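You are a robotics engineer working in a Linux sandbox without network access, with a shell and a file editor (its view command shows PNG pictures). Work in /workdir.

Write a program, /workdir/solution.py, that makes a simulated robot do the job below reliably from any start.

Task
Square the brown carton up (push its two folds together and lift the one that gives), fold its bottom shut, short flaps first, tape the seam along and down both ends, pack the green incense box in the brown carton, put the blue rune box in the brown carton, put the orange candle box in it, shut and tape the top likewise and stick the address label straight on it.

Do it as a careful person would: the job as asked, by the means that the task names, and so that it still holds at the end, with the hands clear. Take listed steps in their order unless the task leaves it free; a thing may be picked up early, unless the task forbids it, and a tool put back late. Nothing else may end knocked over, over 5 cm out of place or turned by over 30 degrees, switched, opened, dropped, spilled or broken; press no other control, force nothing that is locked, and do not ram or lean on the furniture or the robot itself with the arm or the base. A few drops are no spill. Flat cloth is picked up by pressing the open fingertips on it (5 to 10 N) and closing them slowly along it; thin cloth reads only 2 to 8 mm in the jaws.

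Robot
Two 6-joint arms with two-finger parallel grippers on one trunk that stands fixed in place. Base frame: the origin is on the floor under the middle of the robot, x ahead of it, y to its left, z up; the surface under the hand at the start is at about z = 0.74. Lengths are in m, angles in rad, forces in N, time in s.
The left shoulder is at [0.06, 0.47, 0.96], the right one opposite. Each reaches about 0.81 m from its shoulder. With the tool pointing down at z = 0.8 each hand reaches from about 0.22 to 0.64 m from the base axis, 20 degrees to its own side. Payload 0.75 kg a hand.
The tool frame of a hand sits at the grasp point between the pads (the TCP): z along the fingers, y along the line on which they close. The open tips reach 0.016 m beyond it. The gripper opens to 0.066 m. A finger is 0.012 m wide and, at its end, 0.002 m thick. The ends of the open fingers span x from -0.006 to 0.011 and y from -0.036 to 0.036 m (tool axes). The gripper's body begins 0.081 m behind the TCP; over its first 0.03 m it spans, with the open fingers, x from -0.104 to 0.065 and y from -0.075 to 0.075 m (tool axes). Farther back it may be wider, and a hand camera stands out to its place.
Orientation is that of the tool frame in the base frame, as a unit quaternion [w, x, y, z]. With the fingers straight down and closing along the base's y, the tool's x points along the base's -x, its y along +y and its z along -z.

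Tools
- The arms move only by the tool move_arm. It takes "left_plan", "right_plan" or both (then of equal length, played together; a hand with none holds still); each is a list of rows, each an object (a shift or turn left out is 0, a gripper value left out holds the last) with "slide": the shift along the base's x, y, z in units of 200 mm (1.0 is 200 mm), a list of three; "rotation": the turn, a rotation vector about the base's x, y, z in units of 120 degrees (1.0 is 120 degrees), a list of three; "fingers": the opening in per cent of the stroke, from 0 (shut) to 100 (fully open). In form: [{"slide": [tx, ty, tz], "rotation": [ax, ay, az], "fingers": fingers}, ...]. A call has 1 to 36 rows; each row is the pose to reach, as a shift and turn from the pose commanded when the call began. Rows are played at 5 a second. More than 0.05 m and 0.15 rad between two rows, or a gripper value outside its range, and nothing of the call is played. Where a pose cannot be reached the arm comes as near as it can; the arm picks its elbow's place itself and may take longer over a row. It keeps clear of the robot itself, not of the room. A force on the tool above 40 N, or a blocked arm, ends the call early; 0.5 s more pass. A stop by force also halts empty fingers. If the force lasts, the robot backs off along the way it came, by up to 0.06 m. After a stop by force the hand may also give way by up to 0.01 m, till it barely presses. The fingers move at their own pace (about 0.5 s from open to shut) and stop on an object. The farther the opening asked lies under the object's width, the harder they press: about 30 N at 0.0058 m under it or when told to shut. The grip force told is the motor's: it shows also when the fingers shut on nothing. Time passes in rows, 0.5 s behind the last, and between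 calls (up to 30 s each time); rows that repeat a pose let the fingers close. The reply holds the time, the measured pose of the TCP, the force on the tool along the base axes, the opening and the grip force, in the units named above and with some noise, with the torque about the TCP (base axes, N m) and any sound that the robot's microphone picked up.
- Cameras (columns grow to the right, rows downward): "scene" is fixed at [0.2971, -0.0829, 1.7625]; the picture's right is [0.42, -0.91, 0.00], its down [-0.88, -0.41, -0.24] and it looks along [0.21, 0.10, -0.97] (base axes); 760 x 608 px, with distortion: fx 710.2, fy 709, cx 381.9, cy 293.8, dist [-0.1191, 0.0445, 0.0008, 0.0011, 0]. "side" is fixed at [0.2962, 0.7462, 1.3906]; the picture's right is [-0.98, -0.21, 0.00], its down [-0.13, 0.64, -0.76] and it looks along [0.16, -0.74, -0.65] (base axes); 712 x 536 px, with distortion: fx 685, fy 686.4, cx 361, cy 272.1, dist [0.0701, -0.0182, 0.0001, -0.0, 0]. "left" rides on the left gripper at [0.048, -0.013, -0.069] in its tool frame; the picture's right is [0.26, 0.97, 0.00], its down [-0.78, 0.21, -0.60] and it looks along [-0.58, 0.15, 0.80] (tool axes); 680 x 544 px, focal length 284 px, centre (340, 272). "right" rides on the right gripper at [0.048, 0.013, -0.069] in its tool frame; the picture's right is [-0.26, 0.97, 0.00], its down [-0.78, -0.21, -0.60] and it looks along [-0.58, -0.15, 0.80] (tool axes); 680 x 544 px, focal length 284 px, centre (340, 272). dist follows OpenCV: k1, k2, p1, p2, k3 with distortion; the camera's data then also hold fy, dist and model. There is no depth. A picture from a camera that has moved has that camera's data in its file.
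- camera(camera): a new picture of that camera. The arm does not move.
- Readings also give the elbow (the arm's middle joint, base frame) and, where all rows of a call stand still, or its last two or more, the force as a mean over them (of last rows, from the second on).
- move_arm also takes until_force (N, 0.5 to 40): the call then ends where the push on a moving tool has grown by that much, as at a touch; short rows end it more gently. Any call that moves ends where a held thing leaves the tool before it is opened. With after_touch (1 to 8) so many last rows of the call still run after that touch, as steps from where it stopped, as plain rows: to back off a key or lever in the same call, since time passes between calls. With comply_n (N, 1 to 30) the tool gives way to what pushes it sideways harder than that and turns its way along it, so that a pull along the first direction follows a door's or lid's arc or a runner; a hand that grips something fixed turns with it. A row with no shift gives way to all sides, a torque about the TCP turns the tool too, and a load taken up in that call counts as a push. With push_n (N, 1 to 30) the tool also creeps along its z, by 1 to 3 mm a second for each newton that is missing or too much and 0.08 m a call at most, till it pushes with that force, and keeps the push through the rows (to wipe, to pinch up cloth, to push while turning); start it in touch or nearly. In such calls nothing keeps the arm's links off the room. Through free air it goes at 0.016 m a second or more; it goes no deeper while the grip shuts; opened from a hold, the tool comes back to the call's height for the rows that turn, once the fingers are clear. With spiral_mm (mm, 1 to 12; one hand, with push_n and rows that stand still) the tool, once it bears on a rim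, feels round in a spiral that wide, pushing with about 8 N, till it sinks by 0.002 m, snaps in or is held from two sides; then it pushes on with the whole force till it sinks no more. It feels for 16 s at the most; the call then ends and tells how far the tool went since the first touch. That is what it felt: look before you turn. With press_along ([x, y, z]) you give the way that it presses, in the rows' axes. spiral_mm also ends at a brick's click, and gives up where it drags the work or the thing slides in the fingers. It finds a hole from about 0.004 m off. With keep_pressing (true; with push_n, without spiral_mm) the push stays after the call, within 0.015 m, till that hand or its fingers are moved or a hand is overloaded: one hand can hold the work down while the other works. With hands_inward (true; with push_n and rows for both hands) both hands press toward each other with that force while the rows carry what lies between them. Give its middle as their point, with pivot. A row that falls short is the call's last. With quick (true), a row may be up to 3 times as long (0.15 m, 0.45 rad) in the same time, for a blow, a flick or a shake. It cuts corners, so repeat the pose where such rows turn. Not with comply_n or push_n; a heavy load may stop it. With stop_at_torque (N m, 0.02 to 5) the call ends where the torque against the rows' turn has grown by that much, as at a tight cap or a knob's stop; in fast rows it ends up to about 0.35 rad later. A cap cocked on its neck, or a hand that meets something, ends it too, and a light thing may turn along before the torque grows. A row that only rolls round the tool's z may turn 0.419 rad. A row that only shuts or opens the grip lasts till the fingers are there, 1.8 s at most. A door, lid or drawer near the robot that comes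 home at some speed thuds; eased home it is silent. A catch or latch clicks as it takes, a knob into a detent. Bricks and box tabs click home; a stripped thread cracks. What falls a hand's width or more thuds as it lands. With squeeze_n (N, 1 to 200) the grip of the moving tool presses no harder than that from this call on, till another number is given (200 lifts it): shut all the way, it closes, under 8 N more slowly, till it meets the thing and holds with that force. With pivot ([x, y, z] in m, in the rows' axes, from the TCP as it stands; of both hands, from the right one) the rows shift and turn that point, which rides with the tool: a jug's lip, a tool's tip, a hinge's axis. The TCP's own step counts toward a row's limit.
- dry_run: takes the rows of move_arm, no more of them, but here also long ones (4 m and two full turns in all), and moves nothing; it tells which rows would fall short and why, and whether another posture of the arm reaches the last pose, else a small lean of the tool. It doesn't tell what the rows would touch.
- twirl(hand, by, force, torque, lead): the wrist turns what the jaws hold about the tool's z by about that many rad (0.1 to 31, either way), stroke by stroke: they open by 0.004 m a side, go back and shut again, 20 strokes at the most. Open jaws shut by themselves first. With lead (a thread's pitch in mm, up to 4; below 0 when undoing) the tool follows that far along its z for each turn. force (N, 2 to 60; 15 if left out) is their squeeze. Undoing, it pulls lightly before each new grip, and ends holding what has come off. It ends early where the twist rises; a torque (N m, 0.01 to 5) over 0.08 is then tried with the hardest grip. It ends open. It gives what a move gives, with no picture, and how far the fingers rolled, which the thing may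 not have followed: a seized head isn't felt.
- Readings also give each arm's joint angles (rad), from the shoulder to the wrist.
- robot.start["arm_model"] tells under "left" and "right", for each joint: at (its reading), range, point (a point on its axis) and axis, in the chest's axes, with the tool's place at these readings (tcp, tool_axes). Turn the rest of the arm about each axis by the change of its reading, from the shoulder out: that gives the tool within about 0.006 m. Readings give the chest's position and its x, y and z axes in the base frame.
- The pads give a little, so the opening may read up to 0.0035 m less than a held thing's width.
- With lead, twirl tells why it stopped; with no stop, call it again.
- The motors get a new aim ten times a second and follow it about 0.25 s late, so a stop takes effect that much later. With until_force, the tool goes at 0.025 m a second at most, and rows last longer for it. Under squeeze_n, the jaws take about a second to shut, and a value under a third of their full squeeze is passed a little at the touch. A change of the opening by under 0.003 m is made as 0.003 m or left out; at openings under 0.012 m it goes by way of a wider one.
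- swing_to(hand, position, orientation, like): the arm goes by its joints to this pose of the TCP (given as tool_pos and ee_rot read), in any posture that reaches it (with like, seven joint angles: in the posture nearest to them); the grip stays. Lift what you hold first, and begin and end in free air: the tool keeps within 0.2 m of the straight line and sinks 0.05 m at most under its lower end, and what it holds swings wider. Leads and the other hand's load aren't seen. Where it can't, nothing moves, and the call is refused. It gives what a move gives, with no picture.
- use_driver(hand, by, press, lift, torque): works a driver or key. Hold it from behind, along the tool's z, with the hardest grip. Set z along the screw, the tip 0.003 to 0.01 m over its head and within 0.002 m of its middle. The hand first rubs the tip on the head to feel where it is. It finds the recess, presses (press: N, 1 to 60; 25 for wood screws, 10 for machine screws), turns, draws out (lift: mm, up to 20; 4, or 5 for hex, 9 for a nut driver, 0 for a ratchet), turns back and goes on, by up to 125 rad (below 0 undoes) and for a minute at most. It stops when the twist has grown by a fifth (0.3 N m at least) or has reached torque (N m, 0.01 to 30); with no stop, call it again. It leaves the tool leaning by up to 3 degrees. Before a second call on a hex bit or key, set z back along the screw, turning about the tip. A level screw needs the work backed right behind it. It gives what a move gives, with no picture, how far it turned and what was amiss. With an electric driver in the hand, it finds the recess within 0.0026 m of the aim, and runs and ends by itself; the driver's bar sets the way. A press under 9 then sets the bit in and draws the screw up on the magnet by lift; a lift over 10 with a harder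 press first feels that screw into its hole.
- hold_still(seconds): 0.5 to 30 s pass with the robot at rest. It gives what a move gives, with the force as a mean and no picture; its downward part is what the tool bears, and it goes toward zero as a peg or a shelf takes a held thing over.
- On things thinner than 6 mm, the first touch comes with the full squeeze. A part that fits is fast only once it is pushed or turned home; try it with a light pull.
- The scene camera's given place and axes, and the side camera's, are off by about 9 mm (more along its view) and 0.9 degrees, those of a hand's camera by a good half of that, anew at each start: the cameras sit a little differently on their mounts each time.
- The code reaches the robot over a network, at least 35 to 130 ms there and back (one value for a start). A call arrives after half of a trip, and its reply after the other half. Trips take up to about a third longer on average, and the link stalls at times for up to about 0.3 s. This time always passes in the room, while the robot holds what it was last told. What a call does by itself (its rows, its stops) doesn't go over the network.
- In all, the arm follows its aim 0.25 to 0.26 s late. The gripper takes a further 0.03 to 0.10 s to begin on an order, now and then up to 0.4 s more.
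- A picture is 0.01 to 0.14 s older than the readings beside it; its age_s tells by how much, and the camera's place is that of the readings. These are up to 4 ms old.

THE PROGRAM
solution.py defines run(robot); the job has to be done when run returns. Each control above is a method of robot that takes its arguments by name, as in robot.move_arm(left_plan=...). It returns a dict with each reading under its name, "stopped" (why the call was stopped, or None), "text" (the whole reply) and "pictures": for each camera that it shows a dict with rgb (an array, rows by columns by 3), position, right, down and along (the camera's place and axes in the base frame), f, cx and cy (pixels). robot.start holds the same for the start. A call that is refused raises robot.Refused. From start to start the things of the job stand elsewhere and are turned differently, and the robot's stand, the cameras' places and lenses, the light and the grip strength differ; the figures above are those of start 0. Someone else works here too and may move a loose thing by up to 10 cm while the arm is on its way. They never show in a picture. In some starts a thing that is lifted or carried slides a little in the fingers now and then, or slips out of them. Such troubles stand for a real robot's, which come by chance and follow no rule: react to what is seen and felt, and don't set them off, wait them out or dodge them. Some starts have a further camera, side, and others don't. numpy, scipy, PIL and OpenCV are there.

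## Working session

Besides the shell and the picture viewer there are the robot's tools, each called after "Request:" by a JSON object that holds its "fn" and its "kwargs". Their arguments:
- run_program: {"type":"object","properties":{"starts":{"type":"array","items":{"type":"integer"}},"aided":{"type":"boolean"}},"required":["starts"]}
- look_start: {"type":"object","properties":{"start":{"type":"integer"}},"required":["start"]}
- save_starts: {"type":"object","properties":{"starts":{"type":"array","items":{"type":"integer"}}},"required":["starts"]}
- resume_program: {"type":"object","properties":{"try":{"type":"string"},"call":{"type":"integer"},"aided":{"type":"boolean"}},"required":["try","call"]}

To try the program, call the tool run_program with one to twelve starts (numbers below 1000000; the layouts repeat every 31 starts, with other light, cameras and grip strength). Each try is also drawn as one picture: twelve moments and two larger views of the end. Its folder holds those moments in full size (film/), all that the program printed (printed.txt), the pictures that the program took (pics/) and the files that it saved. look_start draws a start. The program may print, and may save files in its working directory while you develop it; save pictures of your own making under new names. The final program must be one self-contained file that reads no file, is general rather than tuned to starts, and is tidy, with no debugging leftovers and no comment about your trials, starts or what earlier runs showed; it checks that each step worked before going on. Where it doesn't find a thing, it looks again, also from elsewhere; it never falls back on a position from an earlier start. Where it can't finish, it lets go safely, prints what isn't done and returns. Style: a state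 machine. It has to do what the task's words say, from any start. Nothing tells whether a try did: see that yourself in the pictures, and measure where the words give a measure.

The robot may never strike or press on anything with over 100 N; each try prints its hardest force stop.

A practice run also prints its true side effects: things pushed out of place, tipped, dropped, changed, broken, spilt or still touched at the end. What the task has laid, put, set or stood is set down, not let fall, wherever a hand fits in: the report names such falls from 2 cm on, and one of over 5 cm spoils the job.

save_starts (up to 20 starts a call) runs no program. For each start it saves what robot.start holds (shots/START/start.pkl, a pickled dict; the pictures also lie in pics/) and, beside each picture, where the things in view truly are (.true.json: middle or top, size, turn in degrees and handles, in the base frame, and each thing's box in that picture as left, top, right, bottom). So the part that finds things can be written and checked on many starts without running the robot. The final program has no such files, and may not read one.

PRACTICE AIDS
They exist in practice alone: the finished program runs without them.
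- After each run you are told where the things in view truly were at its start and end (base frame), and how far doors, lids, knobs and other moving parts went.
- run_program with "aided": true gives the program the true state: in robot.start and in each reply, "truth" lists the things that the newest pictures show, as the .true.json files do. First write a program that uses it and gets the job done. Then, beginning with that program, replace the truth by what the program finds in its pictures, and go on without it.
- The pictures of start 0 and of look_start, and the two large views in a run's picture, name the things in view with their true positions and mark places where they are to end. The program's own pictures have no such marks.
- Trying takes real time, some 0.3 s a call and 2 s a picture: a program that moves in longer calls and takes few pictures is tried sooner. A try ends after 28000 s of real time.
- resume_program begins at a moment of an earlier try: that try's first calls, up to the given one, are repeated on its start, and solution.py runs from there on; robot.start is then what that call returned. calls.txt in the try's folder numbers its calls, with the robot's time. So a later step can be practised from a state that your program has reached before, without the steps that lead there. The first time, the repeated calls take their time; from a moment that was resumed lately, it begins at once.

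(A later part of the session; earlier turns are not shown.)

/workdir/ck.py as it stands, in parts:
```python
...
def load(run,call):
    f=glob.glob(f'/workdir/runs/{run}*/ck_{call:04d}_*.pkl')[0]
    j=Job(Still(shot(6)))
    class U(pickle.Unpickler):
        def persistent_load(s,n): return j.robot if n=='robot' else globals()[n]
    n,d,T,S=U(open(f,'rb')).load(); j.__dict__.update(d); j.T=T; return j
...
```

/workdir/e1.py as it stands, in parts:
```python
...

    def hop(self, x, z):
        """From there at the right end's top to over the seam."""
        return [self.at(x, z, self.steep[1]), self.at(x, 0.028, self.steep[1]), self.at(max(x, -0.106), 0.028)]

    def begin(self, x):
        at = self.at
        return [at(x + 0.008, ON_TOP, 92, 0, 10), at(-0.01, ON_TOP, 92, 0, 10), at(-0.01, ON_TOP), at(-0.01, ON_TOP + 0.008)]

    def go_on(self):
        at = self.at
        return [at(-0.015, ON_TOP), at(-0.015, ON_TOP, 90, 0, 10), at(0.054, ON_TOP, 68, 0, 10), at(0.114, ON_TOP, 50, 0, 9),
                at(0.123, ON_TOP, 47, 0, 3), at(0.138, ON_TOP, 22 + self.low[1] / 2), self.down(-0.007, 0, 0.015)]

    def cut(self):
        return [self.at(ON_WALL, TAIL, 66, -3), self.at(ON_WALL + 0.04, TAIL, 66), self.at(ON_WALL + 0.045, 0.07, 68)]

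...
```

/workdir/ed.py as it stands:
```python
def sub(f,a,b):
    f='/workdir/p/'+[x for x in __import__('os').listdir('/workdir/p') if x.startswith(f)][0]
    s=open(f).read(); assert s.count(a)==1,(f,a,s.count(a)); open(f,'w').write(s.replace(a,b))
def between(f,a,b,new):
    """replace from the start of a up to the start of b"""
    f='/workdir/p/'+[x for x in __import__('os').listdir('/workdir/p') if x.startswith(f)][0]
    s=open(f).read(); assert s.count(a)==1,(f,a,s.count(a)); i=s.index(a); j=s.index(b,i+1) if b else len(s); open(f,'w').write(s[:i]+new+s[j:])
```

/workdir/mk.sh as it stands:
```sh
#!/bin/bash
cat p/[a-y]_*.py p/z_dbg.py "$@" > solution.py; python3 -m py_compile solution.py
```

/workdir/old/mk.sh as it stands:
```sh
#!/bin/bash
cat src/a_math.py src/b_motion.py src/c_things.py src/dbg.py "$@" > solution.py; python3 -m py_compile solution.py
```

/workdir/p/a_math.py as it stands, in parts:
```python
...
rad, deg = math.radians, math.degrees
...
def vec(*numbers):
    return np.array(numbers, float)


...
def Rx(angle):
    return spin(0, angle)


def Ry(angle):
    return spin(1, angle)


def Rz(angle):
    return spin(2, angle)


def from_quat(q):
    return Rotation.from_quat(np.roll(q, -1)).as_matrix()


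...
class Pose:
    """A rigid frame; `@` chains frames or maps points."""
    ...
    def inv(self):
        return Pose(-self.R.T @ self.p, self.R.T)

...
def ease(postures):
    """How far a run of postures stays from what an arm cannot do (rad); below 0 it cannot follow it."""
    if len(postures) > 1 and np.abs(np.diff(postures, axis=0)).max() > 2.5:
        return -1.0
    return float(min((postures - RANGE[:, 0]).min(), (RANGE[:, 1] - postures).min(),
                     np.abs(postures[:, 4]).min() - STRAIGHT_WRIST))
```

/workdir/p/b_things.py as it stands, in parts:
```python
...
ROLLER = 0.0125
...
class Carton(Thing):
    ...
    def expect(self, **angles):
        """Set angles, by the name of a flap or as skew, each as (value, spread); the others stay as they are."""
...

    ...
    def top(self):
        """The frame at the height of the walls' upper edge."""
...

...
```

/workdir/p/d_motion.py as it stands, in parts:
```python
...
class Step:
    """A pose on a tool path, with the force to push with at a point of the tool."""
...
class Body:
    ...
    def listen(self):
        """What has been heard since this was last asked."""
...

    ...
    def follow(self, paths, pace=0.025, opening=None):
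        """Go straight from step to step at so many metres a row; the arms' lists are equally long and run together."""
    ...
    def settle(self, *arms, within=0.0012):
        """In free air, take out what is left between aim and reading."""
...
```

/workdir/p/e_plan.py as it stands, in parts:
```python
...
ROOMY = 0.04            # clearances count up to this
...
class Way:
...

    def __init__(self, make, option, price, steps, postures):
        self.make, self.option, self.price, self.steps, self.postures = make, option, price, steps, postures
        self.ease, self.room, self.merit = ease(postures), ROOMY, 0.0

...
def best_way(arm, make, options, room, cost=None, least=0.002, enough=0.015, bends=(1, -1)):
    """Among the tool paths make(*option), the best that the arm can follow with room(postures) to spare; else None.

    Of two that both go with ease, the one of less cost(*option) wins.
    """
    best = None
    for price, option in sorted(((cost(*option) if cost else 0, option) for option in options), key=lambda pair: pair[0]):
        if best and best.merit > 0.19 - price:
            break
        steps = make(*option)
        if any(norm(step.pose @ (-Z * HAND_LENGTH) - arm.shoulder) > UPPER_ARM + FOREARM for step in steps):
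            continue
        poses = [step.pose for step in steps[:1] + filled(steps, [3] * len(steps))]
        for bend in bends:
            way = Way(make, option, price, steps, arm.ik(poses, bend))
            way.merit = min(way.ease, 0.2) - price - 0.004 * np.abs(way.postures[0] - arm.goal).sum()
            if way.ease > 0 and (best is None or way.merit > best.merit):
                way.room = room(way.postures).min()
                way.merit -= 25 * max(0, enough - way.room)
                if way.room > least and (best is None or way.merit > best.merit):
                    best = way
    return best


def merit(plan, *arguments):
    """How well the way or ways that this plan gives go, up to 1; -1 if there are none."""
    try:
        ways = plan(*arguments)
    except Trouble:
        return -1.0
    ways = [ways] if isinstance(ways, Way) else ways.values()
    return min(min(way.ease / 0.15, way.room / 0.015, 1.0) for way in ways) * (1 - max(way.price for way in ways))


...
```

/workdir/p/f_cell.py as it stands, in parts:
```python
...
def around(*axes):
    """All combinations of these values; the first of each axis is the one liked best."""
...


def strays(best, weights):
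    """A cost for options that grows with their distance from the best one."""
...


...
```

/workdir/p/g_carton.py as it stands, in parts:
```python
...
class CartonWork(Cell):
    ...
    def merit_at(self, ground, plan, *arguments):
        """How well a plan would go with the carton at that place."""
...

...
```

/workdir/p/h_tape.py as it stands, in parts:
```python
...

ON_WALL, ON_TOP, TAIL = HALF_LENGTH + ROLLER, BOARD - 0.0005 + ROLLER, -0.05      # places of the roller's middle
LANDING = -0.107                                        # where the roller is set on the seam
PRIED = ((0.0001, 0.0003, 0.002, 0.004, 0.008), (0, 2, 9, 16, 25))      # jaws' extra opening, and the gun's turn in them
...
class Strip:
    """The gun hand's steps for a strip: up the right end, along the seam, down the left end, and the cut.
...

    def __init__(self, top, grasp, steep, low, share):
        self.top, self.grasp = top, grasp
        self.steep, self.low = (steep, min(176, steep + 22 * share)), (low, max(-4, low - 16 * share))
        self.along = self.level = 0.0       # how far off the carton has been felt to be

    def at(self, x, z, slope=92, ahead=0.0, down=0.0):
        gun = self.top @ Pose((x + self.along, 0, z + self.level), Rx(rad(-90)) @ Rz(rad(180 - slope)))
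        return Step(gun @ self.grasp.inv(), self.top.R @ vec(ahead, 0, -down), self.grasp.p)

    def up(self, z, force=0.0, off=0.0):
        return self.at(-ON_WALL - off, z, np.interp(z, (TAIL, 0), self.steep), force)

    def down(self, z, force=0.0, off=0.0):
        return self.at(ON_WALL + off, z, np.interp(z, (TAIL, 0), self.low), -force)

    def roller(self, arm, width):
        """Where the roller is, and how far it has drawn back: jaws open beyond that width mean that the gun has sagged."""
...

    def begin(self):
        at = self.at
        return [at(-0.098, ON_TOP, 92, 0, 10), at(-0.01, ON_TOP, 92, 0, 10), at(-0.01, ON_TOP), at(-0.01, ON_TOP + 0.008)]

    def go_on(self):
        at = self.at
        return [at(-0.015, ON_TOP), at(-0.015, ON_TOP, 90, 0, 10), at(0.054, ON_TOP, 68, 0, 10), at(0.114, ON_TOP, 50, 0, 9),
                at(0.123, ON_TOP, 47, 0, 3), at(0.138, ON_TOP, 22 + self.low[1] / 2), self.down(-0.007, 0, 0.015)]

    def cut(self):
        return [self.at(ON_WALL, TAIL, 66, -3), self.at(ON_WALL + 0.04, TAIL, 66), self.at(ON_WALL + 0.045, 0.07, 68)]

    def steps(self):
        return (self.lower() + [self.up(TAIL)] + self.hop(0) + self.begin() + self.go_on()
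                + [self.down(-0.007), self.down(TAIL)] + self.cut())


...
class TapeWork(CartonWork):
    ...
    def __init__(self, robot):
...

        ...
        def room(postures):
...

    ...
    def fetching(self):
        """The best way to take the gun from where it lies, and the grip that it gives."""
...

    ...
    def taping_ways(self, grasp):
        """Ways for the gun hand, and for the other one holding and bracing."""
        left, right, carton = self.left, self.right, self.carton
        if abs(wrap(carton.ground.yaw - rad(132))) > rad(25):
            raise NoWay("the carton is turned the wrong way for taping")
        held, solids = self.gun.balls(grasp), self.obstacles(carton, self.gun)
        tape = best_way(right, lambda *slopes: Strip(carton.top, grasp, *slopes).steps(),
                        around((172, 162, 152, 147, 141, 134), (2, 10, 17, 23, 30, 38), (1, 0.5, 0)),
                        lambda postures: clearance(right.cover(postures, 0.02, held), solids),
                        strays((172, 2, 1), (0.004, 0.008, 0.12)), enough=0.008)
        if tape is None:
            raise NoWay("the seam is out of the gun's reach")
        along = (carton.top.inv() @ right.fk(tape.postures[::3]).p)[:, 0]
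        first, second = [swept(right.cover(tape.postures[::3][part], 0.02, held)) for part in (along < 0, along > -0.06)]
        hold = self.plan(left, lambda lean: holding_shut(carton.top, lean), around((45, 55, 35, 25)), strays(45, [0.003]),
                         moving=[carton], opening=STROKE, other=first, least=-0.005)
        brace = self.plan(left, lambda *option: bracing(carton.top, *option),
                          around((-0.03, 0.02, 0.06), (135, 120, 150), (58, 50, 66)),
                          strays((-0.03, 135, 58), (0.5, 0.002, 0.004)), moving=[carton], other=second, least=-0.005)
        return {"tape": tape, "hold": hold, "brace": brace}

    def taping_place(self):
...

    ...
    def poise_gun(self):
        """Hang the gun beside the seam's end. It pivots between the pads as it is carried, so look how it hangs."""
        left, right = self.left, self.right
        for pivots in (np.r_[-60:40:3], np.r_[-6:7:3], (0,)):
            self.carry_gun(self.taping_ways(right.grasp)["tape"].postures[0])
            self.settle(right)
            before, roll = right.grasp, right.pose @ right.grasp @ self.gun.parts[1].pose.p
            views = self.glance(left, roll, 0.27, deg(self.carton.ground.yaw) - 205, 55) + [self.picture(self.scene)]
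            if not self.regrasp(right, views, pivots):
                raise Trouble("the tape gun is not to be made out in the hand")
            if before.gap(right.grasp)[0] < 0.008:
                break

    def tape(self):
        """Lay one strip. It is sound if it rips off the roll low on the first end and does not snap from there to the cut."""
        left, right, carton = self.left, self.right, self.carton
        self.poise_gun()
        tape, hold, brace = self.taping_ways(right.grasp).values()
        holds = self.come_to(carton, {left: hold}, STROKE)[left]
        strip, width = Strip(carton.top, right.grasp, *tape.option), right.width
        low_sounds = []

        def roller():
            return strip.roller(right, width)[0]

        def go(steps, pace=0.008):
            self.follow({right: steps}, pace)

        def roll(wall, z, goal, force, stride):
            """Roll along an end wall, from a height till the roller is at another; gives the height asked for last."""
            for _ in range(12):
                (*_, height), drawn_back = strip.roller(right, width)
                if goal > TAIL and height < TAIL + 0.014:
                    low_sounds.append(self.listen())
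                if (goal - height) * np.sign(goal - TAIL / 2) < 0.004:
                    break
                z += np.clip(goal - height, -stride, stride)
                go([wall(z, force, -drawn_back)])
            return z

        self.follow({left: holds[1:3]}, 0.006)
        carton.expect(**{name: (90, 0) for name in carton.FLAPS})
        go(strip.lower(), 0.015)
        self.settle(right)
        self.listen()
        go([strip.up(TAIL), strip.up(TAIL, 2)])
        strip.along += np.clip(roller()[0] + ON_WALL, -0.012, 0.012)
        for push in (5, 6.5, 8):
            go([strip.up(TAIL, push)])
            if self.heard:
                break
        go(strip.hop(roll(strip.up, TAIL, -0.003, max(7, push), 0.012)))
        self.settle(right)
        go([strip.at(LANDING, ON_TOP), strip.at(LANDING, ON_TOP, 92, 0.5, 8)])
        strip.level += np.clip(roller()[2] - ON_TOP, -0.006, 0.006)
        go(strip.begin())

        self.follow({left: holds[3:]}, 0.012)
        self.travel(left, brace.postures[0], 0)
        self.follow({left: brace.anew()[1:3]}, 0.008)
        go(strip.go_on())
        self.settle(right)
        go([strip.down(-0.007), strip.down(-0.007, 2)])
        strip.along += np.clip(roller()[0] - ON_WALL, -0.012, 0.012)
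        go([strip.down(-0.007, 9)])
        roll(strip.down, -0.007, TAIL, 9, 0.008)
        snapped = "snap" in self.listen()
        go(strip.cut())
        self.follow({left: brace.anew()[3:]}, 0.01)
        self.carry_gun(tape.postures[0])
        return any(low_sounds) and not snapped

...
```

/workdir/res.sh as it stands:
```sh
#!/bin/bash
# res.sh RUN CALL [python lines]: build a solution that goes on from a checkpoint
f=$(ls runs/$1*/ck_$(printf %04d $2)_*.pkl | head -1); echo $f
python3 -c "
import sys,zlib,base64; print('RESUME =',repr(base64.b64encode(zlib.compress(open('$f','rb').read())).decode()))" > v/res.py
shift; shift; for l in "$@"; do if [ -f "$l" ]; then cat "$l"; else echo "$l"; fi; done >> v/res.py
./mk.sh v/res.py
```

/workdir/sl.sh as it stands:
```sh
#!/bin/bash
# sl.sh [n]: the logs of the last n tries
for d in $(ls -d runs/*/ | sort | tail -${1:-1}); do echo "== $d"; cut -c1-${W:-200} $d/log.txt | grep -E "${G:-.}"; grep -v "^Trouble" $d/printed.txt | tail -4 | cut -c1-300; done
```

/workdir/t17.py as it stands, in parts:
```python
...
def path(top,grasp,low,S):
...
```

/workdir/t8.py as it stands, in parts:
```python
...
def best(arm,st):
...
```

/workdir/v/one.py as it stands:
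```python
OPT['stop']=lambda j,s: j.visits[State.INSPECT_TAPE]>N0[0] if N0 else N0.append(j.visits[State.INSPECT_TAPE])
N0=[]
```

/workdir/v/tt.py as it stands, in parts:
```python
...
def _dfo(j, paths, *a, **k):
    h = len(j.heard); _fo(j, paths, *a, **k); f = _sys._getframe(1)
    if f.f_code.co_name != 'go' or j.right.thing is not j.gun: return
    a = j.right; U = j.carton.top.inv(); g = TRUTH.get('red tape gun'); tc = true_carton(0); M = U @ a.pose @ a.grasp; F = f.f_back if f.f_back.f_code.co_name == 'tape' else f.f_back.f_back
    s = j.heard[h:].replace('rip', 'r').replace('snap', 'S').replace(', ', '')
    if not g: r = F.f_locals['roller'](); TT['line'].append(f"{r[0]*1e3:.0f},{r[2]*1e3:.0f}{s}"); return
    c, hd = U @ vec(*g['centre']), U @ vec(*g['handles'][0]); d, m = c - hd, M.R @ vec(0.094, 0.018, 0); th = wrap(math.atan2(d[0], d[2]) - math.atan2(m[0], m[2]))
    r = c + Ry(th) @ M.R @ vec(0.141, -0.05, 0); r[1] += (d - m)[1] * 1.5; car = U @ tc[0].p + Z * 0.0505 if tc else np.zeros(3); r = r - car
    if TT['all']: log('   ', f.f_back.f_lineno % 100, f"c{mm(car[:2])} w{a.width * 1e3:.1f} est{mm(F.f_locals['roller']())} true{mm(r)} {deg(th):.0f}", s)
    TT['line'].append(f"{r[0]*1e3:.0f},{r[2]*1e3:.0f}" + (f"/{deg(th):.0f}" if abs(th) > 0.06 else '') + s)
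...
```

View /workdir/start0/pics/000_side.png

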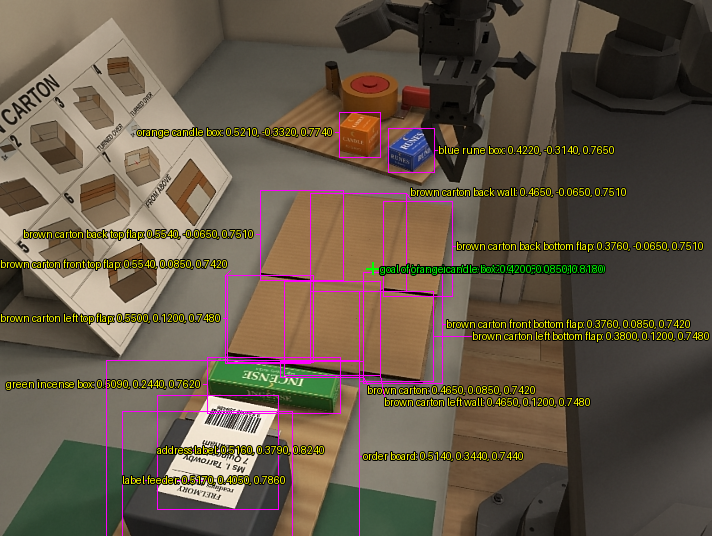

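```bash
cd /workdir && python3 - <<'E'
from ed import *
between('h','    def __init__(self, top, grasp, steep, low, share):','    def begin(self):','''    def __init__(self, top, grasp, steep, low):
        self.top, self.grasp = top, grasp
        self.steep, self.low = (steep, min(176, steep + 15)), (low, max(-4, low - 16))
        self.along = self.level = 0.0       # how far off the carton has been felt to be

    def at(self, x, z, slope=92, ahead=0.0, down=0.0, sag=0.0):
        """The roller at a place; the hand makes up for so many degrees that the gun sags between the jaws."""
        gun = self.top @ Pose((x + self.along, 0, z + self.level), Rx(rad(-90)) @ Rz(rad(180 - slope)))
        grasp = Pose(R=Rz(math.copysign(rad(sag), 90 - slope))) @ self.grasp
        return Step(gun @ grasp.inv(), self.top.R @ vec(ahead, 0, -down), grasp.p)

    def up(self, z, force=0.0, sag=0.0, off=0.0):
        return self.at(-ON_WALL - off, z, np.interp(z, (TAIL, 0), self.steep), force, 0, sag)

    def down(self, z, force=0.0, sag=0.0, off=0.0):
        return self.at(ON_WALL + off, z, np.interp(z, (TAIL, 0), self.low), -force, 0, sag)

    def roller(self, hand, sag):
        """Where the roller is, by the pose of the hand."""
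        hand = self.top.inv() @ hand
        lever = hand.R @ self.grasp.p
        return hand.p + Ry(math.copysign(rad(sag), lever[0])) @ lever - vec(self.along, 0, self.level)

    def lower(self):
        return [self.at(-ON_WALL - 0.025, 0.03), self.up(0, off=0.025), self.up(TAIL, off=0.016)]

    def hop(self, sag):
        """From the right end's top to over the seam."""
        return [self.up(0, 0, sag, 0.01), self.at(-ON_WALL - 0.008, 0.028, 125, 0, 0, sag / 2), self.at(LANDING, 0.028)]

''')
sub('h','self.down(-0.007, 0, 0.015)]','self.down(BRINK, off=0.012)]')
sub('h','[self.down(-0.007), self.down(TAIL)]','[self.down(BRINK), self.down(TAIL)]')
sub('h','LANDING = -0.107                                        # where the roller is set on the seam','BRINK, LANDING = -0.005, -0.107                         # at the top of an end, and at the start of the seam')
sub('h','''around((172, 162, 152, 147, 141, 134), (2, 10, 17, 23, 30, 38), (1, 0.5, 0)),''','''around((172, 162, 152, 147, 141, 134), (2, 10, 15, 19, 23, 30, 38)),''')
sub('h','strays((172, 2, 1), (0.004, 0.008, 0.12)), enough=0.008)','strays((172, 2), (0.003, 0.01)), enough=0.006)')
between('h','        strip, width = Strip(','        go(strip.begin())','''        strip, width = Strip(carton.top, right.grasp, *tape.option), right.width
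        low_sounds = []

        def sag():
            return np.interp(right.width - width, *PRIED)

        def roller():
            return strip.roller(right.pose, sag())

        def go(steps, pace=0.008):
            self.follow({right: steps}, pace)

        def roll(wall, z, goal):
            """Meet an end wall at one height, press by and by, and roll to another whenever the gun has stopped sagging."""
            self.settle(right)
            go([wall(z, 0, sag()), wall(z, 2, sag())])
            strip.along += np.clip(roller()[0] - math.copysign(ON_WALL, roller()[0]), -0.012, 0.012)
            way, force, sagged = np.sign(goal - z), 2, sag()
            for _ in range(20):
                if way > 0 and roller()[2] < TAIL + 0.014:
                    low_sounds.append(self.listen())
                if (goal - roller()[2]) * way < 0.003:
                    break
                if sag() - sagged < 2.5 and force < 7:
                    force += 1.7
                elif sag() - sagged < 2.5:
                    z += way * min(0.01, (goal - roller()[2]) * way)
                sagged = sag()
                go([wall(z, force, sagged)])

        self.follow({left: holds[1:3]}, 0.006)
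        carton.expect(**{name: (90, 0) for name in carton.FLAPS})
        go(strip.lower(), 0.015)
        self.listen()
        roll(strip.up, TAIL, BRINK + 0.002)
        go(strip.hop(sag()))
        self.settle(right)
        go([strip.at(LANDING, ON_TOP), strip.at(LANDING, ON_TOP, 92, 0.5, 8)])
        strip.level += np.clip(roller()[2] - ON_TOP, -0.006, 0.006)
''')
between('h','''        self.settle(right)
        go([strip.down(-0.007), strip.down(-0.007, 2)])''','        snapped =','''        roll(strip.down, BRINK, TAIL)
''')
sub('e','''    def __init__(self, make, option, price, steps, postures):
        self.make, self.option, self.price, self.steps, self.postures = make, option, price, steps, postures
        self.ease, self.room, self.merit = ease(postures), ROOMY, 0.0''','''    def __init__(self, make, option, price, steps, postures):
        self.make, self.option, self.price, self.steps, self.postures = make, option, price, steps, postures
        self.ease, self.room, self.merit = ease(postures), 1.0, 0.0     # room is the share of the clearance that is enough''')
sub('e','''                way.room = room(way.postures).min()
                way.merit -= 25 * max(0, enough - way.room)
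                if way.room > least and (best is None or way.merit > best.merit):''','''                spare = room(way.postures).min()
                way.room, way.merit = spare / enough, way.merit - 25 * max(0, enough - spare)
                if spare > least and (best is None or way.merit > best.merit):''')
sub('e','min(way.ease / 0.15, way.room / 0.015, 1.0)','min(way.ease / 0.15, way.room, 1.0)')
E
grep -n "\.room\b\|enough" p/*.py | grep -v "^p/e_" | cut -c1-170; grep -n "def taping_place" -A8 p/h_tape.py | tail -5; sed -i 's/^    r = c + Ry(th)/    r = c + Ry(th)/' v/tt.py; ./res.sh 085_start93 673 v/tt.py v/one.py
```

```text
p/f_cell.py:59:    def plan(self, arm, make, options, cost=None, least=0.002, enough=0.015, bends=(1, -1), **around_it):
p/f_cell.py:60:        way = best_way(arm, make, options, self.room(arm, **around_it), cost, least, enough, bends)
p/f_cell.py:108:                       strays((0, 0, 0), (0.004, 0.006, 2)), least=0.02, enough=0.03)
p/h_tape.py:147:        Where the wrist cannot turn far enough, the gun lies a little twisted about the grip.
p/h_tape.py:234:                        strays((172, 2), (0.003, 0.01)), enough=0.006)
p/i_pack.py:67:                        strays(0, (0.002, 0.008, 0, 2, 4)), least=-0.002, enough=0.007)
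p/i_pack.py:83:        return self.plan(arm, make, options, cost, enough=0.008, opening=opening, moving=[box], touching=self.trays)
p/i_pack.py:156:                       lambda postures: clearance(left.cover(postures, 0.012), solids, touchable), least=0, enough=0.006)
p/i_pack.py:166:        room, ways = self.room(self.left, 0.026, [self.feeder], [self.carton]), []
p/i_pack.py:170:                                 strays((0, 30, 0, 0), (0.008, 0.005, 0.0015, 0)), enough=0.006))
p/i_pack.py:175:        room = self.room(self.left, 0.026, [self.feeder])
250-        return self.place_for(partial(self.taping_ways, self.fetching()[1].inv()),
251-                              around((0, 0.02, -0.02), (-0.07, -0.09, -0.05, -0.025, 0, 0.03), (0, 8, 16)), place,
252-                              strays((0, -0.07, 0), (3, 2, 0.006)))
253-
254-    def poise_gun(self):
runs/085_start93/ck_0673_TAPE.pkl
```

Request:
{"fn": "resume_program", "kwargs": {"try": "085_start93", "call": 673, "aided": true}}

```text
start 93: the program ran to its end; ended at 1360 s after 77 calls; force stops 0; side effects: order gun is still touched; order gun does not stay where it was left; picture: runs/089_start93/film.png
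truly, at the start (base frame, m): brown carton middle [0.465, 0.085, 0.742], turned -90.0 degrees; green incense box middle [0.509, 0.244, 0.762], turned 0.0 degrees; brown carton inside top [0.42, 0.085, 0.818], turned -90.0 degrees; blue rune box middle [0.422, -0.314, 0.765], turned -114.0 degrees; orange candle box middle [0.521, -0.332, 0.774], turned -103.0 degrees; address label middle [0.516, 0.379, 0.824], turned -3.0 degrees; brown carton left bottom flap middle [0.38, 0.12, 0.748], turned to 0.0 degrees (shut 90.0, open 0.0); brown carton left wall middle [0.465, 0.12, 0.748], turned to 2.0 degrees (shut 90.0, open 0.0); brown carton front bottom flap middle [0.376, 0.085, 0.742], turned to 0.0 degrees (shut 90.0, open 0.0); brown carton left top flap middle [0.55, 0.12, 0.748], turned to 0.0 degrees (shut 90.0, open 0.0); brown carton back bottom flap middle [0.376, -0.065, 0.751], turned to 0.0 degrees (shut 90.0, open 0.0); brown carton front top flap middle [0.554, 0.085, 0.742], turned to 0.0 degrees (shut 90.0, open 0.0); order board middle [0.514, 0.344, 0.744], turned -3.0 degrees; brown carton back wall middle [0.465, -0.065, 0.751], turned to 178.0 degrees (shut 90.0, open 0.0); label feeder middle [0.517, 0.405, 0.786], turned -3.0 degrees; brown carton back top flap middle [0.554, -0.065, 0.751], turned to 0.0 degrees (shut 90.0, open 0.0)
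truly, at the end (base frame, m): brown carton middle [0.511, -0.007, 0.792], turned -41.0 degrees; green incense box middle [0.432, -0.099, 0.76], turned -39.0 degrees; brown carton inside top [0.461, -0.065, 0.748], turned -41.0 degrees; blue rune box middle [0.51, -0.077, 0.763], turned -41.0 degrees; address label middle [0.516, 0.379, 0.824], turned -3.0 degrees; brown carton front top flap middle [0.486, -0.036, 0.843], turned to 89.7 degrees (shut 90.0, open 0.0); red tape gun middle [0.62, -0.203, 0.992], turned 100.0 degrees; brown carton right top flap middle [0.517, -0.113, 0.839], turned to 89.7 degrees (shut 90.0, open 0.0); brown carton back top flap middle [0.436, -0.094, 0.843], turned to 89.6 degrees (shut 90.0, open 0.0); brown carton left top flap middle [0.405, -0.017, 0.839], turned to 89.7 degrees (shut 90.0, open 0.0); brown carton right wall middle [0.546, -0.138, 0.792], turned to 89.9 degrees (shut 90.0, open 0.0); brown carton front bottom flap middle [0.486, -0.036, 0.742], turned to 90.0 degrees (shut 90.0, open 0.0); brown carton right bottom flap middle [0.517, -0.113, 0.745], turned to 89.7 degrees (shut 90.0, open 0.0); brown carton back wall middle [0.411, -0.123, 0.792], turned to 90.1 degrees (shut 90.0, open 0.0); brown carton left wall middle [0.376, 0.008, 0.792], turned to 89.9 degrees (shut 90.0, open 0.0); carton leaflet middle [0.815, 0.01, 0.873], turned -90.0 degrees
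truly, parts that move: brown carton left bottom flap turns from 90 (shut) to 0 (open) degrees: 0 at the start, 0 to 0 on the way, 0 at the end; brown carton left wall turns from 90 (shut) to 0 (open) degrees: 2 at the start, 2 to 90 on the way, 89.9 at the end; brown carton front bottom flap turns from 90 (shut) to 0 (open) degrees: 0 at the start, 0 to 90 on the way, 90 at the end; brown carton left top flap turns from 90 (shut) to 0 (open) degrees: 0 at the start, 0 to 90 on the way, 89.7 at the end; brown carton back bottom flap turns from 90 (shut) to 0 (open) degrees: 0 at the start, 0 to 90 on the way, 90 at the end; brown carton front top flap turns from 90 (shut) to 0 (open) degrees: 0 at the start, 0 to 90.3 on the way, 89.7 at the end; brown carton back wall turns from 90 (shut) to 0 (open) degrees: 178 at the start, 90 to 178 on the way, 90.1 at the end; brown carton back top flap turns from 90 (shut) to 0 (open) degrees: 0 at the start, 0 to 90.3 on the way, 89.6 at the end
```

```bash
cd /workdir && W=600 ./sl.sh 1
```

```text
== runs/089_start93/
    (147, 30) -140,-45 -127,-55 -126,-54r -126,-55 -126,-66/6r -126,-67/11 -126,-67/18 -125,-62/22 -126,-54/24r -125,-36/23Sr -126,-28/23 -126,-20/23 -126,-10/23r -124,5/22 -108,22S -117,8r 9,20/-6rrS 127,-9 127,-49/-13 126,-31/-19 126,-23/-22 126,-15/-22 126,-15/-22 126,-16/-23 126,-20/-22 127,-31/-23 127,-42/-24 127,-50/-24 126,-55/-24 126,-55/-24 213,40/-11
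673 TAPE rg0.65/11(-5,4,-3) rg0.60/11(-4,3,-3) cf0.96 FLAWED M (457,-65,793) h139 90 90 90 90 90 | T d(-4,-0,1) dh-0.4 tilt0 90 90 90 90 90 / 90 90 90 90
calls 750 cpu 4
```

```bash
cd /workdir && ls runs/089_start93/film runs/089_start93/pics | head -50 | tr '\n' ' '; cat mosaic.py | head -30
```

```text
runs/089_start93/film: 00_1228s.png 01_1228s.png 02_1247s.png 03_1247s.png 04_1251s.png 05_1251s.png 06_1260s.png 07_1260s.png 08_1328s.png 09_1328s.png 10_1360s.png 11_1360s.png  runs/089_start93/pics: 740_left.json 740_left.png 741_scene.json 741_scene.png 745_left.json 745_left.png 746_scene.json 746_scene.png 754_left.json 754_left.png 755_right.json 755_right.png 756_scene.json 756_scene.png import sys,cv2,numpy as np
def mosaic(files,out,cols=3,scale=1.0,labels=None):
    ims=[cv2.imread(f) if isinstance(f,str) else f for f in files]
    ims=[cv2.resize(i,None,fx=scale,fy=scale,interpolation=cv2.INTER_AREA) for i in ims]
    h=max(i.shape[0] for i in ims);w=max(i.shape[1] for i in ims)
    rows=(len(ims)+cols-1)//cols
    M=np.zeros((rows*h,cols*w,3),np.uint8)
    for k,i in enumerate(ims):
        r,c=divmod(k,cols)
        M[r*h:r*h+i.shape[0],c*w:c*w+i.shape[1]]=i
        t=labels[k] if labels else (files[k][-28:] if isinstance(files[k],str) else str(k))
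        cv2.putText(M,t,(c*w+4,r*h+14),0,0.45,(0,255,255),1)
    cv2.imwrite(out,M)
if __name__=='__main__':
    mosaic(sys.argv[4:],sys.argv[1],int(sys.argv[2]),float(sys.argv[3]))
```

View /workdir/runs/089_start93/film.png

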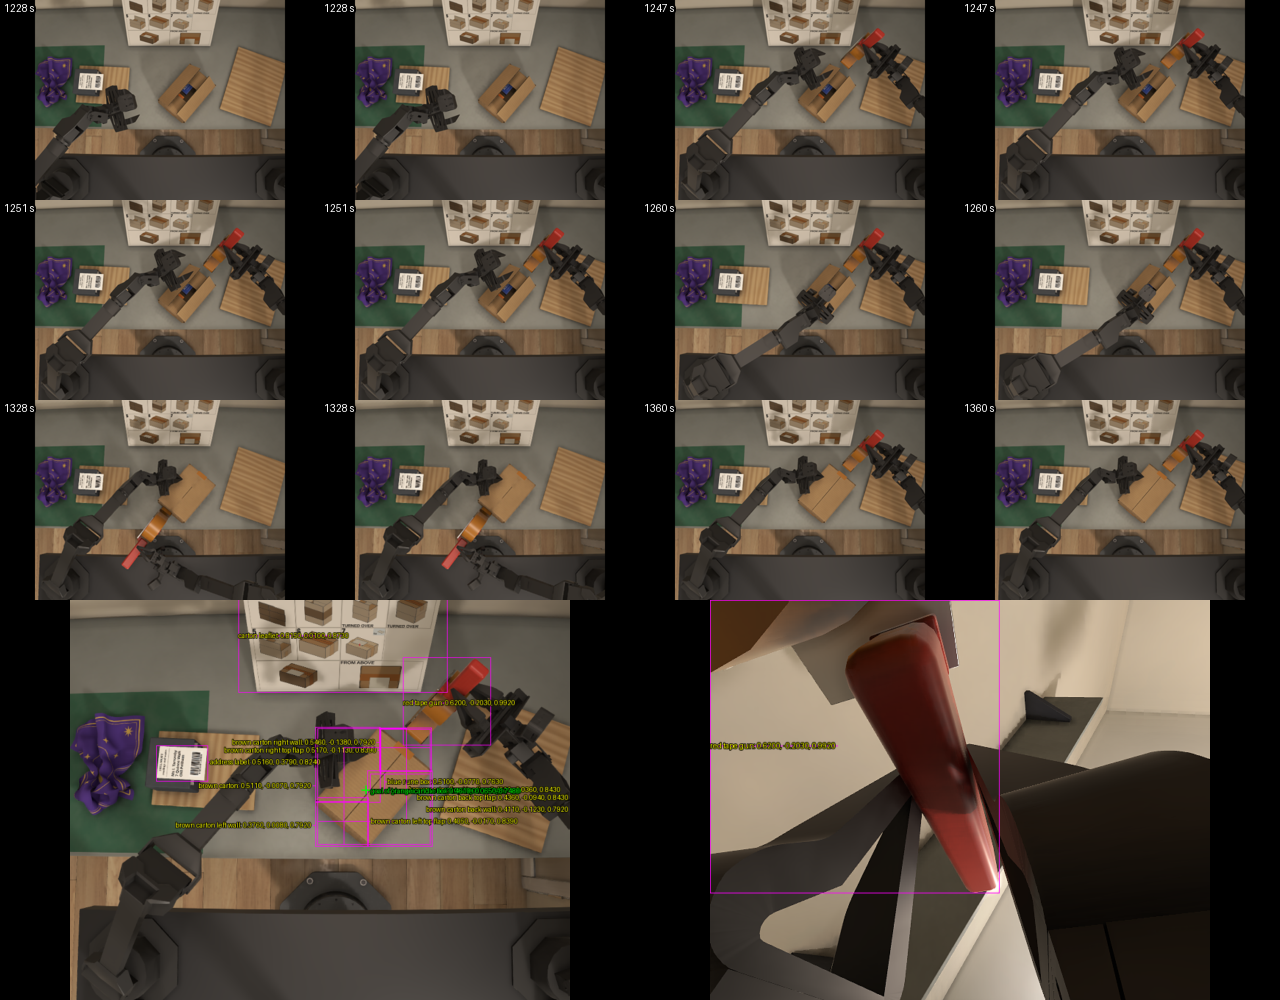

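```bash
cd /workdir && cat > t30.py <<'E'
import pickle,sys,glob,numpy as np
from scipy.spatial.transform import Rotation as Ro
for run,a,b,hd in [(x.split(':')[0],*map(int,x.split(':')[1:])) for x in sys.argv[1:]]:
    s,R=pickle.load(open(glob.glob(f'runs/{run}*/rec.pkl')[0],'rb')); out=[]; u=np.array([np.cos(np.radians(hd)),np.sin(np.radians(hd)),0])
    for n,c,r in R[a:b]:
        if 'right_wrist_torque' in r:
            q=r['right_ee_rot']; z=Ro.from_quat([*q[1:],q[0]]).as_matrix()[:,2]; F=np.array(r['right_wrist_force'])
            out.append(f"{r['right_gripper_width']*1e3:.1f}:{np.dot(r['right_wrist_torque'],z):.2f}[{F@u:.0f},{F[2]:.0f}]{str(r.get('heard') or '').replace('rip','r').replace('snap','S').replace(', ','')}")
    print(run,r.get('right_finger_force'),' '.join(out))
E
python3 t30.py 089:20:72:139 087:20:62:139 085_start93:226:268:124
```

```text
089 21.6 21.8:0.04[-4,-8] 21.8:0.05[-4,-8] 21.8:-0.01[-4,-9] 21.8:0.01[-5,-8] 21.8:-0.17[-6,-8] 21.8:-0.15[3,-0] 21.8:-0.15[6,2] 21.8:-0.14[-1,-1] 21.8:-0.34[-9,-13] 21.8:-0.51[-6,-9]r 21.8:-0.64[-7,-10] 22.8:-0.65[-9,-10]r 24.5:-0.82[-9,-9] 26.9:-0.99[-9,-9] 28.8:-1.29[-9,-9] 29.3:-1.42[-10,-12]r 29.3:-0.96[-6,-9]Sr 29.3:-1.01[-6,-10] 29.3:-0.95[-8,-11] 29.3:-0.94[-8,-12]r 28.8:-0.39[-4,-11] 21.8:0.10[-5,-9]S 21.8:0.12[-5,-9] 21.8:0.12[-6,-8] 21.8:0.01[-2,-8] 21.8:-0.11[-1,2]r 23.0:0.49[1,-8]rrS 22.1:0.07[0,-6] 21.8:0.05[1,-6] 21.8:0.04[1,-5] 21.8:0.04[-1,-5] 21.8:0.08[-1,-6] 21.8:0.08[0,-6] 23.8:-0.25[-3,3] 21.8:0.57[-3,-0] 21.8:0.38[-3,-1] 22.1:0.44[6,-9] 22.1:0.45[8,-10] 25.2:0.82[8,-10] 27.4:0.97[-2,-0] 28.8:1.12[1,-2] 28.8:1.32[2,-1] 29.0:1.26[2,-2] 29.3:1.27[5,-1] 29.3:0.93[12,-1] 29.3:1.03[12,-1] 29.8:1.06[10,0] 30.0:1.12[10,1] 30.0:1.19[11,3]
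087 20.4 21.8:0.04[-1,-1] 21.8:0.07[-1,-2] 21.8:0.04[-1,-2] 21.8:0.04[-1,-3] 21.8:0.01[0,-2] 21.8:0.06[-1,-3] 21.8:0.06[-1,-2] 21.8:-0.14[-7,-12] 21.8:-0.10[-7,-12] 21.8:-0.20[-5,-11] 21.8:-0.26[-8,-10]r 22.1:-0.61[-6,-10]Sr 23.3:-0.75[-0,-0] 24.7:-0.83[-7,-1] 26.2:-0.98[-8,-2] 27.6:-1.16[-9,-4] 28.3:-1.09[-13,-12] 28.6:-1.20[-13,-13]Sr 28.8:-1.21[-14,-12] 29.0:-1.29[-14,-12]r 29.0:-1.25[-13,-13] 29.3:-1.32[-14,-12]r 26.6:-0.30[-6,-11] 21.8:0.11[-6,-9] 21.8:0.18[-4,-9] 21.8:-0.06[3,-4] 21.8:0.26[-2,7]r 21.8:-0.02[-1,-10]rr 21.8:0.01[-0,-11] 21.8:0.02[0,-10] 21.8:0.04[1,-10] 21.8:-0.02[-1,-9] 21.8:-0.00[0,-10] 21.8:0.04[-1,-8] 21.8:-0.24[-4,2]rrrr 21.8:0.42[-5,0] 21.8:0.26[-3,-0] 21.8:0.37[3,-10] 21.8:0.43[0,-8]
085_start93 20.8 21.8:0.02[0,-8] 21.8:0.00[0,-8] 21.8:0.02[1,-8] 21.8:0.01[1,-9] 21.8:-0.01[0,-8] 21.8:0.03[0,-7] 22.3:-0.22[1,-0]r 22.3:-0.16[2,2] 22.3:-0.35[-6,-11]S 22.3:-0.58[-3,-8] 22.6:-0.61[-6,-8] 22.6:-0.49[-7,-6] 22.6:-0.65[-8,-7] 23.8:-0.66[-12,-12] 24.7:-0.72[-12,-13] 25.9:-1.03[-12,-13] 25.9:-0.99[-14,-14] 26.2:-1.03[-13,-13]r 26.2:-1.02[-13,-13] 26.4:-1.00[-13,-12]r 26.6:-1.05[-14,-13] 22.1:0.22[-1,-8]SrSr 21.8:0.14[-1,-11] 21.8:-0.07[-0,-9] 21.8:0.08[1,-9] 21.8:0.08[-0,0]r 21.8:0.05[1,-10]rr 21.8:0.03[0,-9] 21.8:0.08[1,-10] 21.8:0.04[2,-8] 21.8:0.07[1,-8] 21.8:0.05[1,-8] 21.8:0.05[1,-8] 21.8:-0.32[-6,2]rrr 21.8:0.31[-11,-1] 21.8:0.26[1,-1] 21.8:0.14[-10,-0] 21.8:0.26[10,-10]r 21.8:0.32[17,-10]
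```

```bash
cd /workdir && python3 t30.py 085_start93:262:273:124 085_start93:718:729:139 085_start81:701:712:139 085_start67:246:257:124 085_start42:258:269:124
```

```text
085_start93 20.7 21.8:-0.32[-6,2]rrr 21.8:0.31[-11,-1] 21.8:0.26[1,-1] 21.8:0.14[-10,-0] 21.8:0.26[10,-10]r 21.8:0.32[17,-10] 21.8:0.25[3,1]r 21.8:0.28[-2,1]r 21.8:0.31[-1,2] 23.8:0.21[1,-10] 23.8:0.22[1,-10]S
085_start93 20.8 21.8:0.00[-0,-10] 21.8:0.02[-1,-8] 21.8:-0.37[-4,4]rrrr 21.8:0.43[-5,-0] 21.8:0.17[1,-0] 21.8:0.27[1,0] 21.8:0.40[7,-10]r 23.8:0.70[0,-1] 25.0:0.60[4,-0] 24.0:0.24[1,-11]S 24.0:0.21[1,-10]
085_start81 25.2 21.8:0.34[-10,1] 21.8:0.22[1,-2] 21.8:0.21[2,-0] 21.8:0.25[2,-1] 21.8:0.52[10,-11] 22.0:0.71[-5,0]r 23.8:0.63[11,-11]rSr 23.6:0.74[12,-10] 22.3:0.20[0,-10]S 22.3:0.18[1,-11] 22.3:0.20[2,-9]
085_start67 22.1 21.8:0.35[-11,0] 21.8:0.19[-2,-0] 21.8:0.25[9,-9] 21.8:0.23[8,-10] 21.8:0.36[15,-10]r 21.8:0.31[17,-10] 21.8:0.31[3,1]r 21.8:0.34[1,1]r 21.8:0.41[3,2] 24.2:0.22[-1,-10] 24.2:0.18[-1,-10]S
085_start42 26.1 21.6:0.10[1,-8] 21.6:-0.49[-7,2]rrrr 21.6:0.33[-11,-0] 21.6:0.23[-8,0] 21.6:0.43[13,-12]r 21.8:0.41[17,-10] 21.6:0.41[12,-3] 21.6:0.46[9,-2]r 21.8:0.53[8,-1] 22.6:0.22[-0,-10] 22.6:0.18[0,-10]S
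```

```bash
cd /workdir && python3 - <<'E'
from ed import *
between('h','    def at(self, x, z, slope=92','    def roller(self','''    def at(self, x, z, slope=92, ahead=0.0, down=0.0):
        gun = self.top @ Pose((x + self.along, 0, z + self.level), Rx(rad(-90)) @ Rz(rad(180 - slope)))
        return Step(gun @ self.grasp.inv(), self.top.R @ vec(ahead, 0, -down), self.grasp.p)

    def up(self, z, force=0.0, off=0.0):
        return self.at(-ON_WALL - off, z, np.interp(z, (TAIL, 0), self.steep), force)

    def down(self, z, force=0.0, off=0.0):
        return self.at(ON_WALL + off, z, np.interp(z, (TAIL, 0), self.low), -force)

''')
sub('h','"""Where the roller is, by the pose of the hand."""','"""Where the roller is, by the pose of the hand and the degrees that the gun sags between the jaws."""')
between('h','    def hop(self, sag):','    def cut(self):','''    def hop(self, x, z):
        """From there at the right end's top to over the seam."""
        return [self.at(x - 0.004, z + 0.012, self.steep[1]), self.at(min(x, -0.115), 0.03, 125), self.at(LANDING, 0.028)]

    def begin(self):
        at = self.at
        return [at(-0.095, ON_TOP, 92, 0, 9), at(-0.02, ON_TOP, 92, 0, 9), at(-0.01, ON_TOP), at(-0.008, ON_TOP + 0.012)]

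    def go_on(self):
        at = self.at
        return [at(-0.018, ON_TOP + 0.008), at(-0.016, ON_TOP), at(-0.012, ON_TOP, 90, 0, 9), at(0.054, ON_TOP, 68, 0, 9),
                at(0.114, ON_TOP, 50, 0, 8), at(0.123, ON_TOP, 47, 0, 3), at(0.138, ON_TOP, 22 + self.low[1] / 2),
                self.down(BRINK, off=0.014)]

''')
sub('h','self.hop(0) + self.begin()','self.hop(-ON_WALL, 0) + self.begin()')
sub('h','BRINK, LANDING = -0.005, -0.107','BRINK, LANDING = -0.004, -0.104')
sub('h','self.steep, self.low = (steep, min(176, steep + 15))','self.steep, self.low = (steep, min(176, steep + 18))')
between('h','        def roll(wall, z, goal):','        self.follow({left: holds[1:3]}','''        def press(wall, z, force):
            """Press on an end wall, and learn from the roller's place where that wall is."""
            go([wall(z, force + 0.25 * sag())])
            x, _, height = roller()
            if height < BRINK:
                strip.along += np.clip(x - math.copysign(ON_WALL, x), -0.008, 0.008)

        def roll(wall, z, goal):
            """Roll along an end wall, from a height till the roller is at another; gives the height asked for last."""
            way = np.sign(goal - z)
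            for _ in range(14):
                height = roller()[2]
                if way > 0 and height < TAIL + 0.014:
                    low_sounds.append(self.listen())
                if (goal - height) * way < 0.002:
                    break
                z += way * np.clip((goal - height) * way, 0.005, 0.011)
                press(wall, z, 6)
            return z

''')
between('h','''        self.listen()
        roll(strip.up''','''        self.settle(right)
        go([strip.at(LANDING, ON_TOP)''','''        self.settle(right)
        self.listen()
        go([strip.up(TAIL)])
        for force in (2, 4, 5.5, 7):
            if not self.heard:
                press(strip.up, TAIL, force)
        z = roll(strip.up, TAIL, BRINK)
        go(strip.hop(roller()[0], z))
''')
sub('h','''        roll(strip.down, BRINK, TAIL)
''','''        self.settle(right)
        go([strip.down(BRINK)])
        for force in (2, 5):
            press(strip.down, BRINK, force)
        roll(strip.down, BRINK, TAIL)
''')
sub('h','around((0, 0.02, -0.02), (-0.07','around((0, 0.02, 0.04, -0.02), (-0.07')
sub('h','strays((0, -0.07, 0), (3, 2, 0.006)))','strays((0, -0.07, 0), (1.5, 1.5, 0.003)))')
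E
sed -i "s/F = f.f_back if f.f_back.f_code.co_name == 'tape' else f.f_back.f_back/F = f.f_back\n    while F.f_code.co_name != 'tape': F = F.f_back/" v/tt.py
export OMP_NUM_THREADS=1 OPENBLAS_NUM_THREADS=1; cat > t31.py <<'E'
exec(open('ck.py').read())
import time
for run,call in [('085_start93',643),('085_start42',675),('085_start81',622),('085_start93',178)]:
    call=[int(os.path.basename(f)[3:7]) for f in sorted(glob.glob(f'runs/{run}/ck_*TURN.pkl')) if int(os.path.basename(f)[3:7])>=call-10][0]
    j=load(run,call); t=time.time(); g=j.fetching()[1].inv(); p=j.taping_place()
    def show():
        w=j.taping_ways(g); print('   ',{k:(v.option,round(v.ease,2),round(v.room,2),round(v.price,2)) for k,v in w.items()}); return w
    print(run,call,p.p.round(3),round(deg(p.yaw)),'%.0fs'%(time.time()-t)); j.merit_at(p,show)
E
python3 t31.py
```

```text
085_start93 643 [ 0.455 -0.07   0.   ] 124 24s
    {'tape': ((147, 23), 0.21, np.float64(0.98), 0.28), 'hold': ((35,), 0.31, np.float64(2.43), 0.03), 'brace': ((0.02, 135, 58), 0.21, np.float64(1.2), 0.03)}
085_start42 675 [ 0.455 -0.07   0.   ] 124 23s
    {'tape': ((141, 23), 0.23, np.float64(1.18), 0.3), 'hold': ((35,), 0.31, np.float64(2.43), 0.03), 'brace': ((0.02, 135, 58), 0.21, np.float64(1.2), 0.03)}
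085_start81 622 [ 0.475 -0.09   0.   ] 124 23s
    {'tape': ((141, 19), 0.19, np.float64(1.28), 0.26), 'hold': ((35,), 0.38, np.float64(2.43), 0.03), 'brace': ((0.06, 135, 58), 0.26, np.float64(1.19), 0.04)}
085_start93 178 [ 0.455 -0.07   0.   ] 124 3s
    {'tape': ((162, 2), 0.25, np.float64(2.89), 0.03), 'hold': ((45,), 0.18, np.float64(2.67), 0.0), 'brace': ((0.02, 135, 58), 0.32, np.float64(1.2), 0.03)}
```

```bash
cd /workdir && python3 - <<'E'
from ed import *
sub('h','BOARD - 0.0005 + ROLLER, -0.05      #','BOARD - 0.0005 + ROLLER, -0.046     #')
sub('h','height < TAIL + 0.014','height < TAIL + 0.012')
sub('h','(2, 10, 15, 19, 23, 30, 38)','(2, 10, 14, 17, 20, 23, 27, 35)')
E
./res.sh 085_start93 643 v/tt.py "OPT['stop']=lambda j,s: s is State.PUT_GUN"
```

```text
runs/085_start93/ck_0643_TURN.pkl
```

Request:
{"fn": "resume_program", "kwargs": {"try": "085_start93", "call": 643, "aided": true}}

```text
start 93: the program ran to its end; ended at 1618 s after 258 calls; force stops 0; side effects: order gun is still touched; order gun does not stay where it was left; picture: runs/090_start93/film.png
truly, at the start (base frame, m): brown carton middle [0.465, 0.085, 0.742], turned -90.0 degrees; green incense box middle [0.509, 0.244, 0.762], turned 0.0 degrees; brown carton inside top [0.42, 0.085, 0.818], turned -90.0 degrees; blue rune box middle [0.422, -0.314, 0.765], turned -114.0 degrees; orange candle box middle [0.521, -0.332, 0.774], turned -103.0 degrees; address label middle [0.516, 0.379, 0.824], turned -3.0 degrees; brown carton left bottom flap middle [0.38, 0.12, 0.748], turned to 0.0 degrees (shut 90.0, open 0.0); brown carton left wall middle [0.465, 0.12, 0.748], turned to 2.0 degrees (shut 90.0, open 0.0); brown carton front bottom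 flap middle [0.376, 0.085, 0.742], turned to 0.0 degrees (shut 90.0, open 0.0); brown carton left top flap middle [0.55, 0.12, 0.748], turned to 0.0 degrees (shut 90.0, open 0.0); brown carton back bottom flap middle [0.376, -0.065, 0.751], turned to 0.0 degrees (shut 90.0, open 0.0); brown carton front top flap middle [0.554, 0.085, 0.742], turned to 0.0 degrees (shut 90.0, open 0.0); order board middle [0.514, 0.344, 0.744], turned -3.0 degrees; brown carton back wall middle [0.465, -0.065, 0.751], turned to 178.0 degrees (shut 90.0, open 0.0); label feeder middle [0.517, 0.405, 0.786], turned -3.0 degrees; brown carton back top flap middle [0.554, -0.065, 0.751], turned to 0.0 degrees (shut 90.0, open 0.0)
truly, at the end (base frame, m): brown carton middle [0.478, 0.052, 0.792], turned -58.0 degrees; green incense box middle [0.374, -0.013, 0.76], turned -56.0 degrees; brown carton inside top [0.413, 0.011, 0.748], turned -58.0 degrees; blue rune box middle [0.455, -0.015, 0.763], turned -58.0 degrees; orange candle box middle [0.41, 0.061, 0.772], turned 31.0 degrees; address label middle [0.516, 0.379, 0.824], turned -3.0 degrees; red tape gun middle [0.569, -0.243, 0.966], turned 120.0 degrees; brown carton left top flap middle [0.373, 0.073, 0.839], turned to 89.9 degrees (shut 90.0, open 0.0); brown carton front top flap middle [0.445, 0.031, 0.843], turned to 90.2 degrees (shut 90.0, open 0.0); brown carton left wall middle [0.353, 0.105, 0.792], turned to 89.9 degrees (shut 90.0, open 0.0); brown carton back top flap middle [0.38, -0.01, 0.843], turned to 90.0 degrees (shut 90.0, open 0.0); brown carton right top flap middle [0.452, -0.052, 0.839], turned to 89.9 degrees (shut 90.0, open 0.0); brown carton left bottom flap middle [0.373, 0.073, 0.745], turned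 to 89.7 degrees (shut 90.0, open 0.0); brown carton back wall middle [0.348, -0.03, 0.792], turned to 90.1 degrees (shut 90.0, open 0.0); brown carton front bottom flap middle [0.445, 0.031, 0.742], turned to 90.0 degrees (shut 90.0, open 0.0); brown carton back bottom flap middle [0.38, -0.01, 0.742], turned to 90.0 degrees (shut 90.0, open 0.0)
truly, parts that move: brown carton left bottom flap turns from 90 (shut) to 0 (open) degrees: 0 at the start, -21 to 95 on the way, 89.7 at the end; brown carton left wall turns from 90 (shut) to 0 (open) degrees: 2 at the start, 2 to 109.6 on the way, 89.9 at the end; brown carton front bottom flap turns from 90 (shut) to 0 (open) degrees: 0 at the start, -1.5 to 90.3 on the way, 90 at the end; brown carton left top flap turns from 90 (shut) to 0 (open) degrees: 0 at the start, -42.4 to 90 on the way, 89.9 at the end; brown carton back bottom flap turns from 90 (shut) to 0 (open) degrees: 0 at the start, -1.4 to 90.3 on the way, 90 at the end; brown carton front top flap turns from 90 (shut) to 0 (open) degrees: 0 at the start, -37.1 to 90.3 on the way, 90.2 at the end; brown carton back wall turns from 90 (shut) to 0 (open) degrees: 178 at the start, 70.5 to 178 on the way, 90.1 at the end; brown carton back top flap turns from 90 (shut) to 0 (open) degrees: 0 at the start, -40.2 to 90.3 on the way, 90 at the end
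Trouble as I tried to take the tape gun: stopped in row 23 (right hand): the arm was blocked; the commanded pose is now the measured one
Trouble as I tried to let go and look again: stopped in row 7 (right hand): the arm was blocked; the commanded pose is now the measured one
Trouble as I tried to let go and look again: stopped in row 7 (right hand): the arm was blocked (forearm on something outside); the commanded pose is now the measured one
Trouble as I tried to let go and look again: stopped in row 7 (right hand): the arm was blocked; the commanded pose is now the measured one
Trouble as I tried to let go and look again: stopped in row 4 (right hand): the arm was blocked; the commanded pose is now the measured one
```

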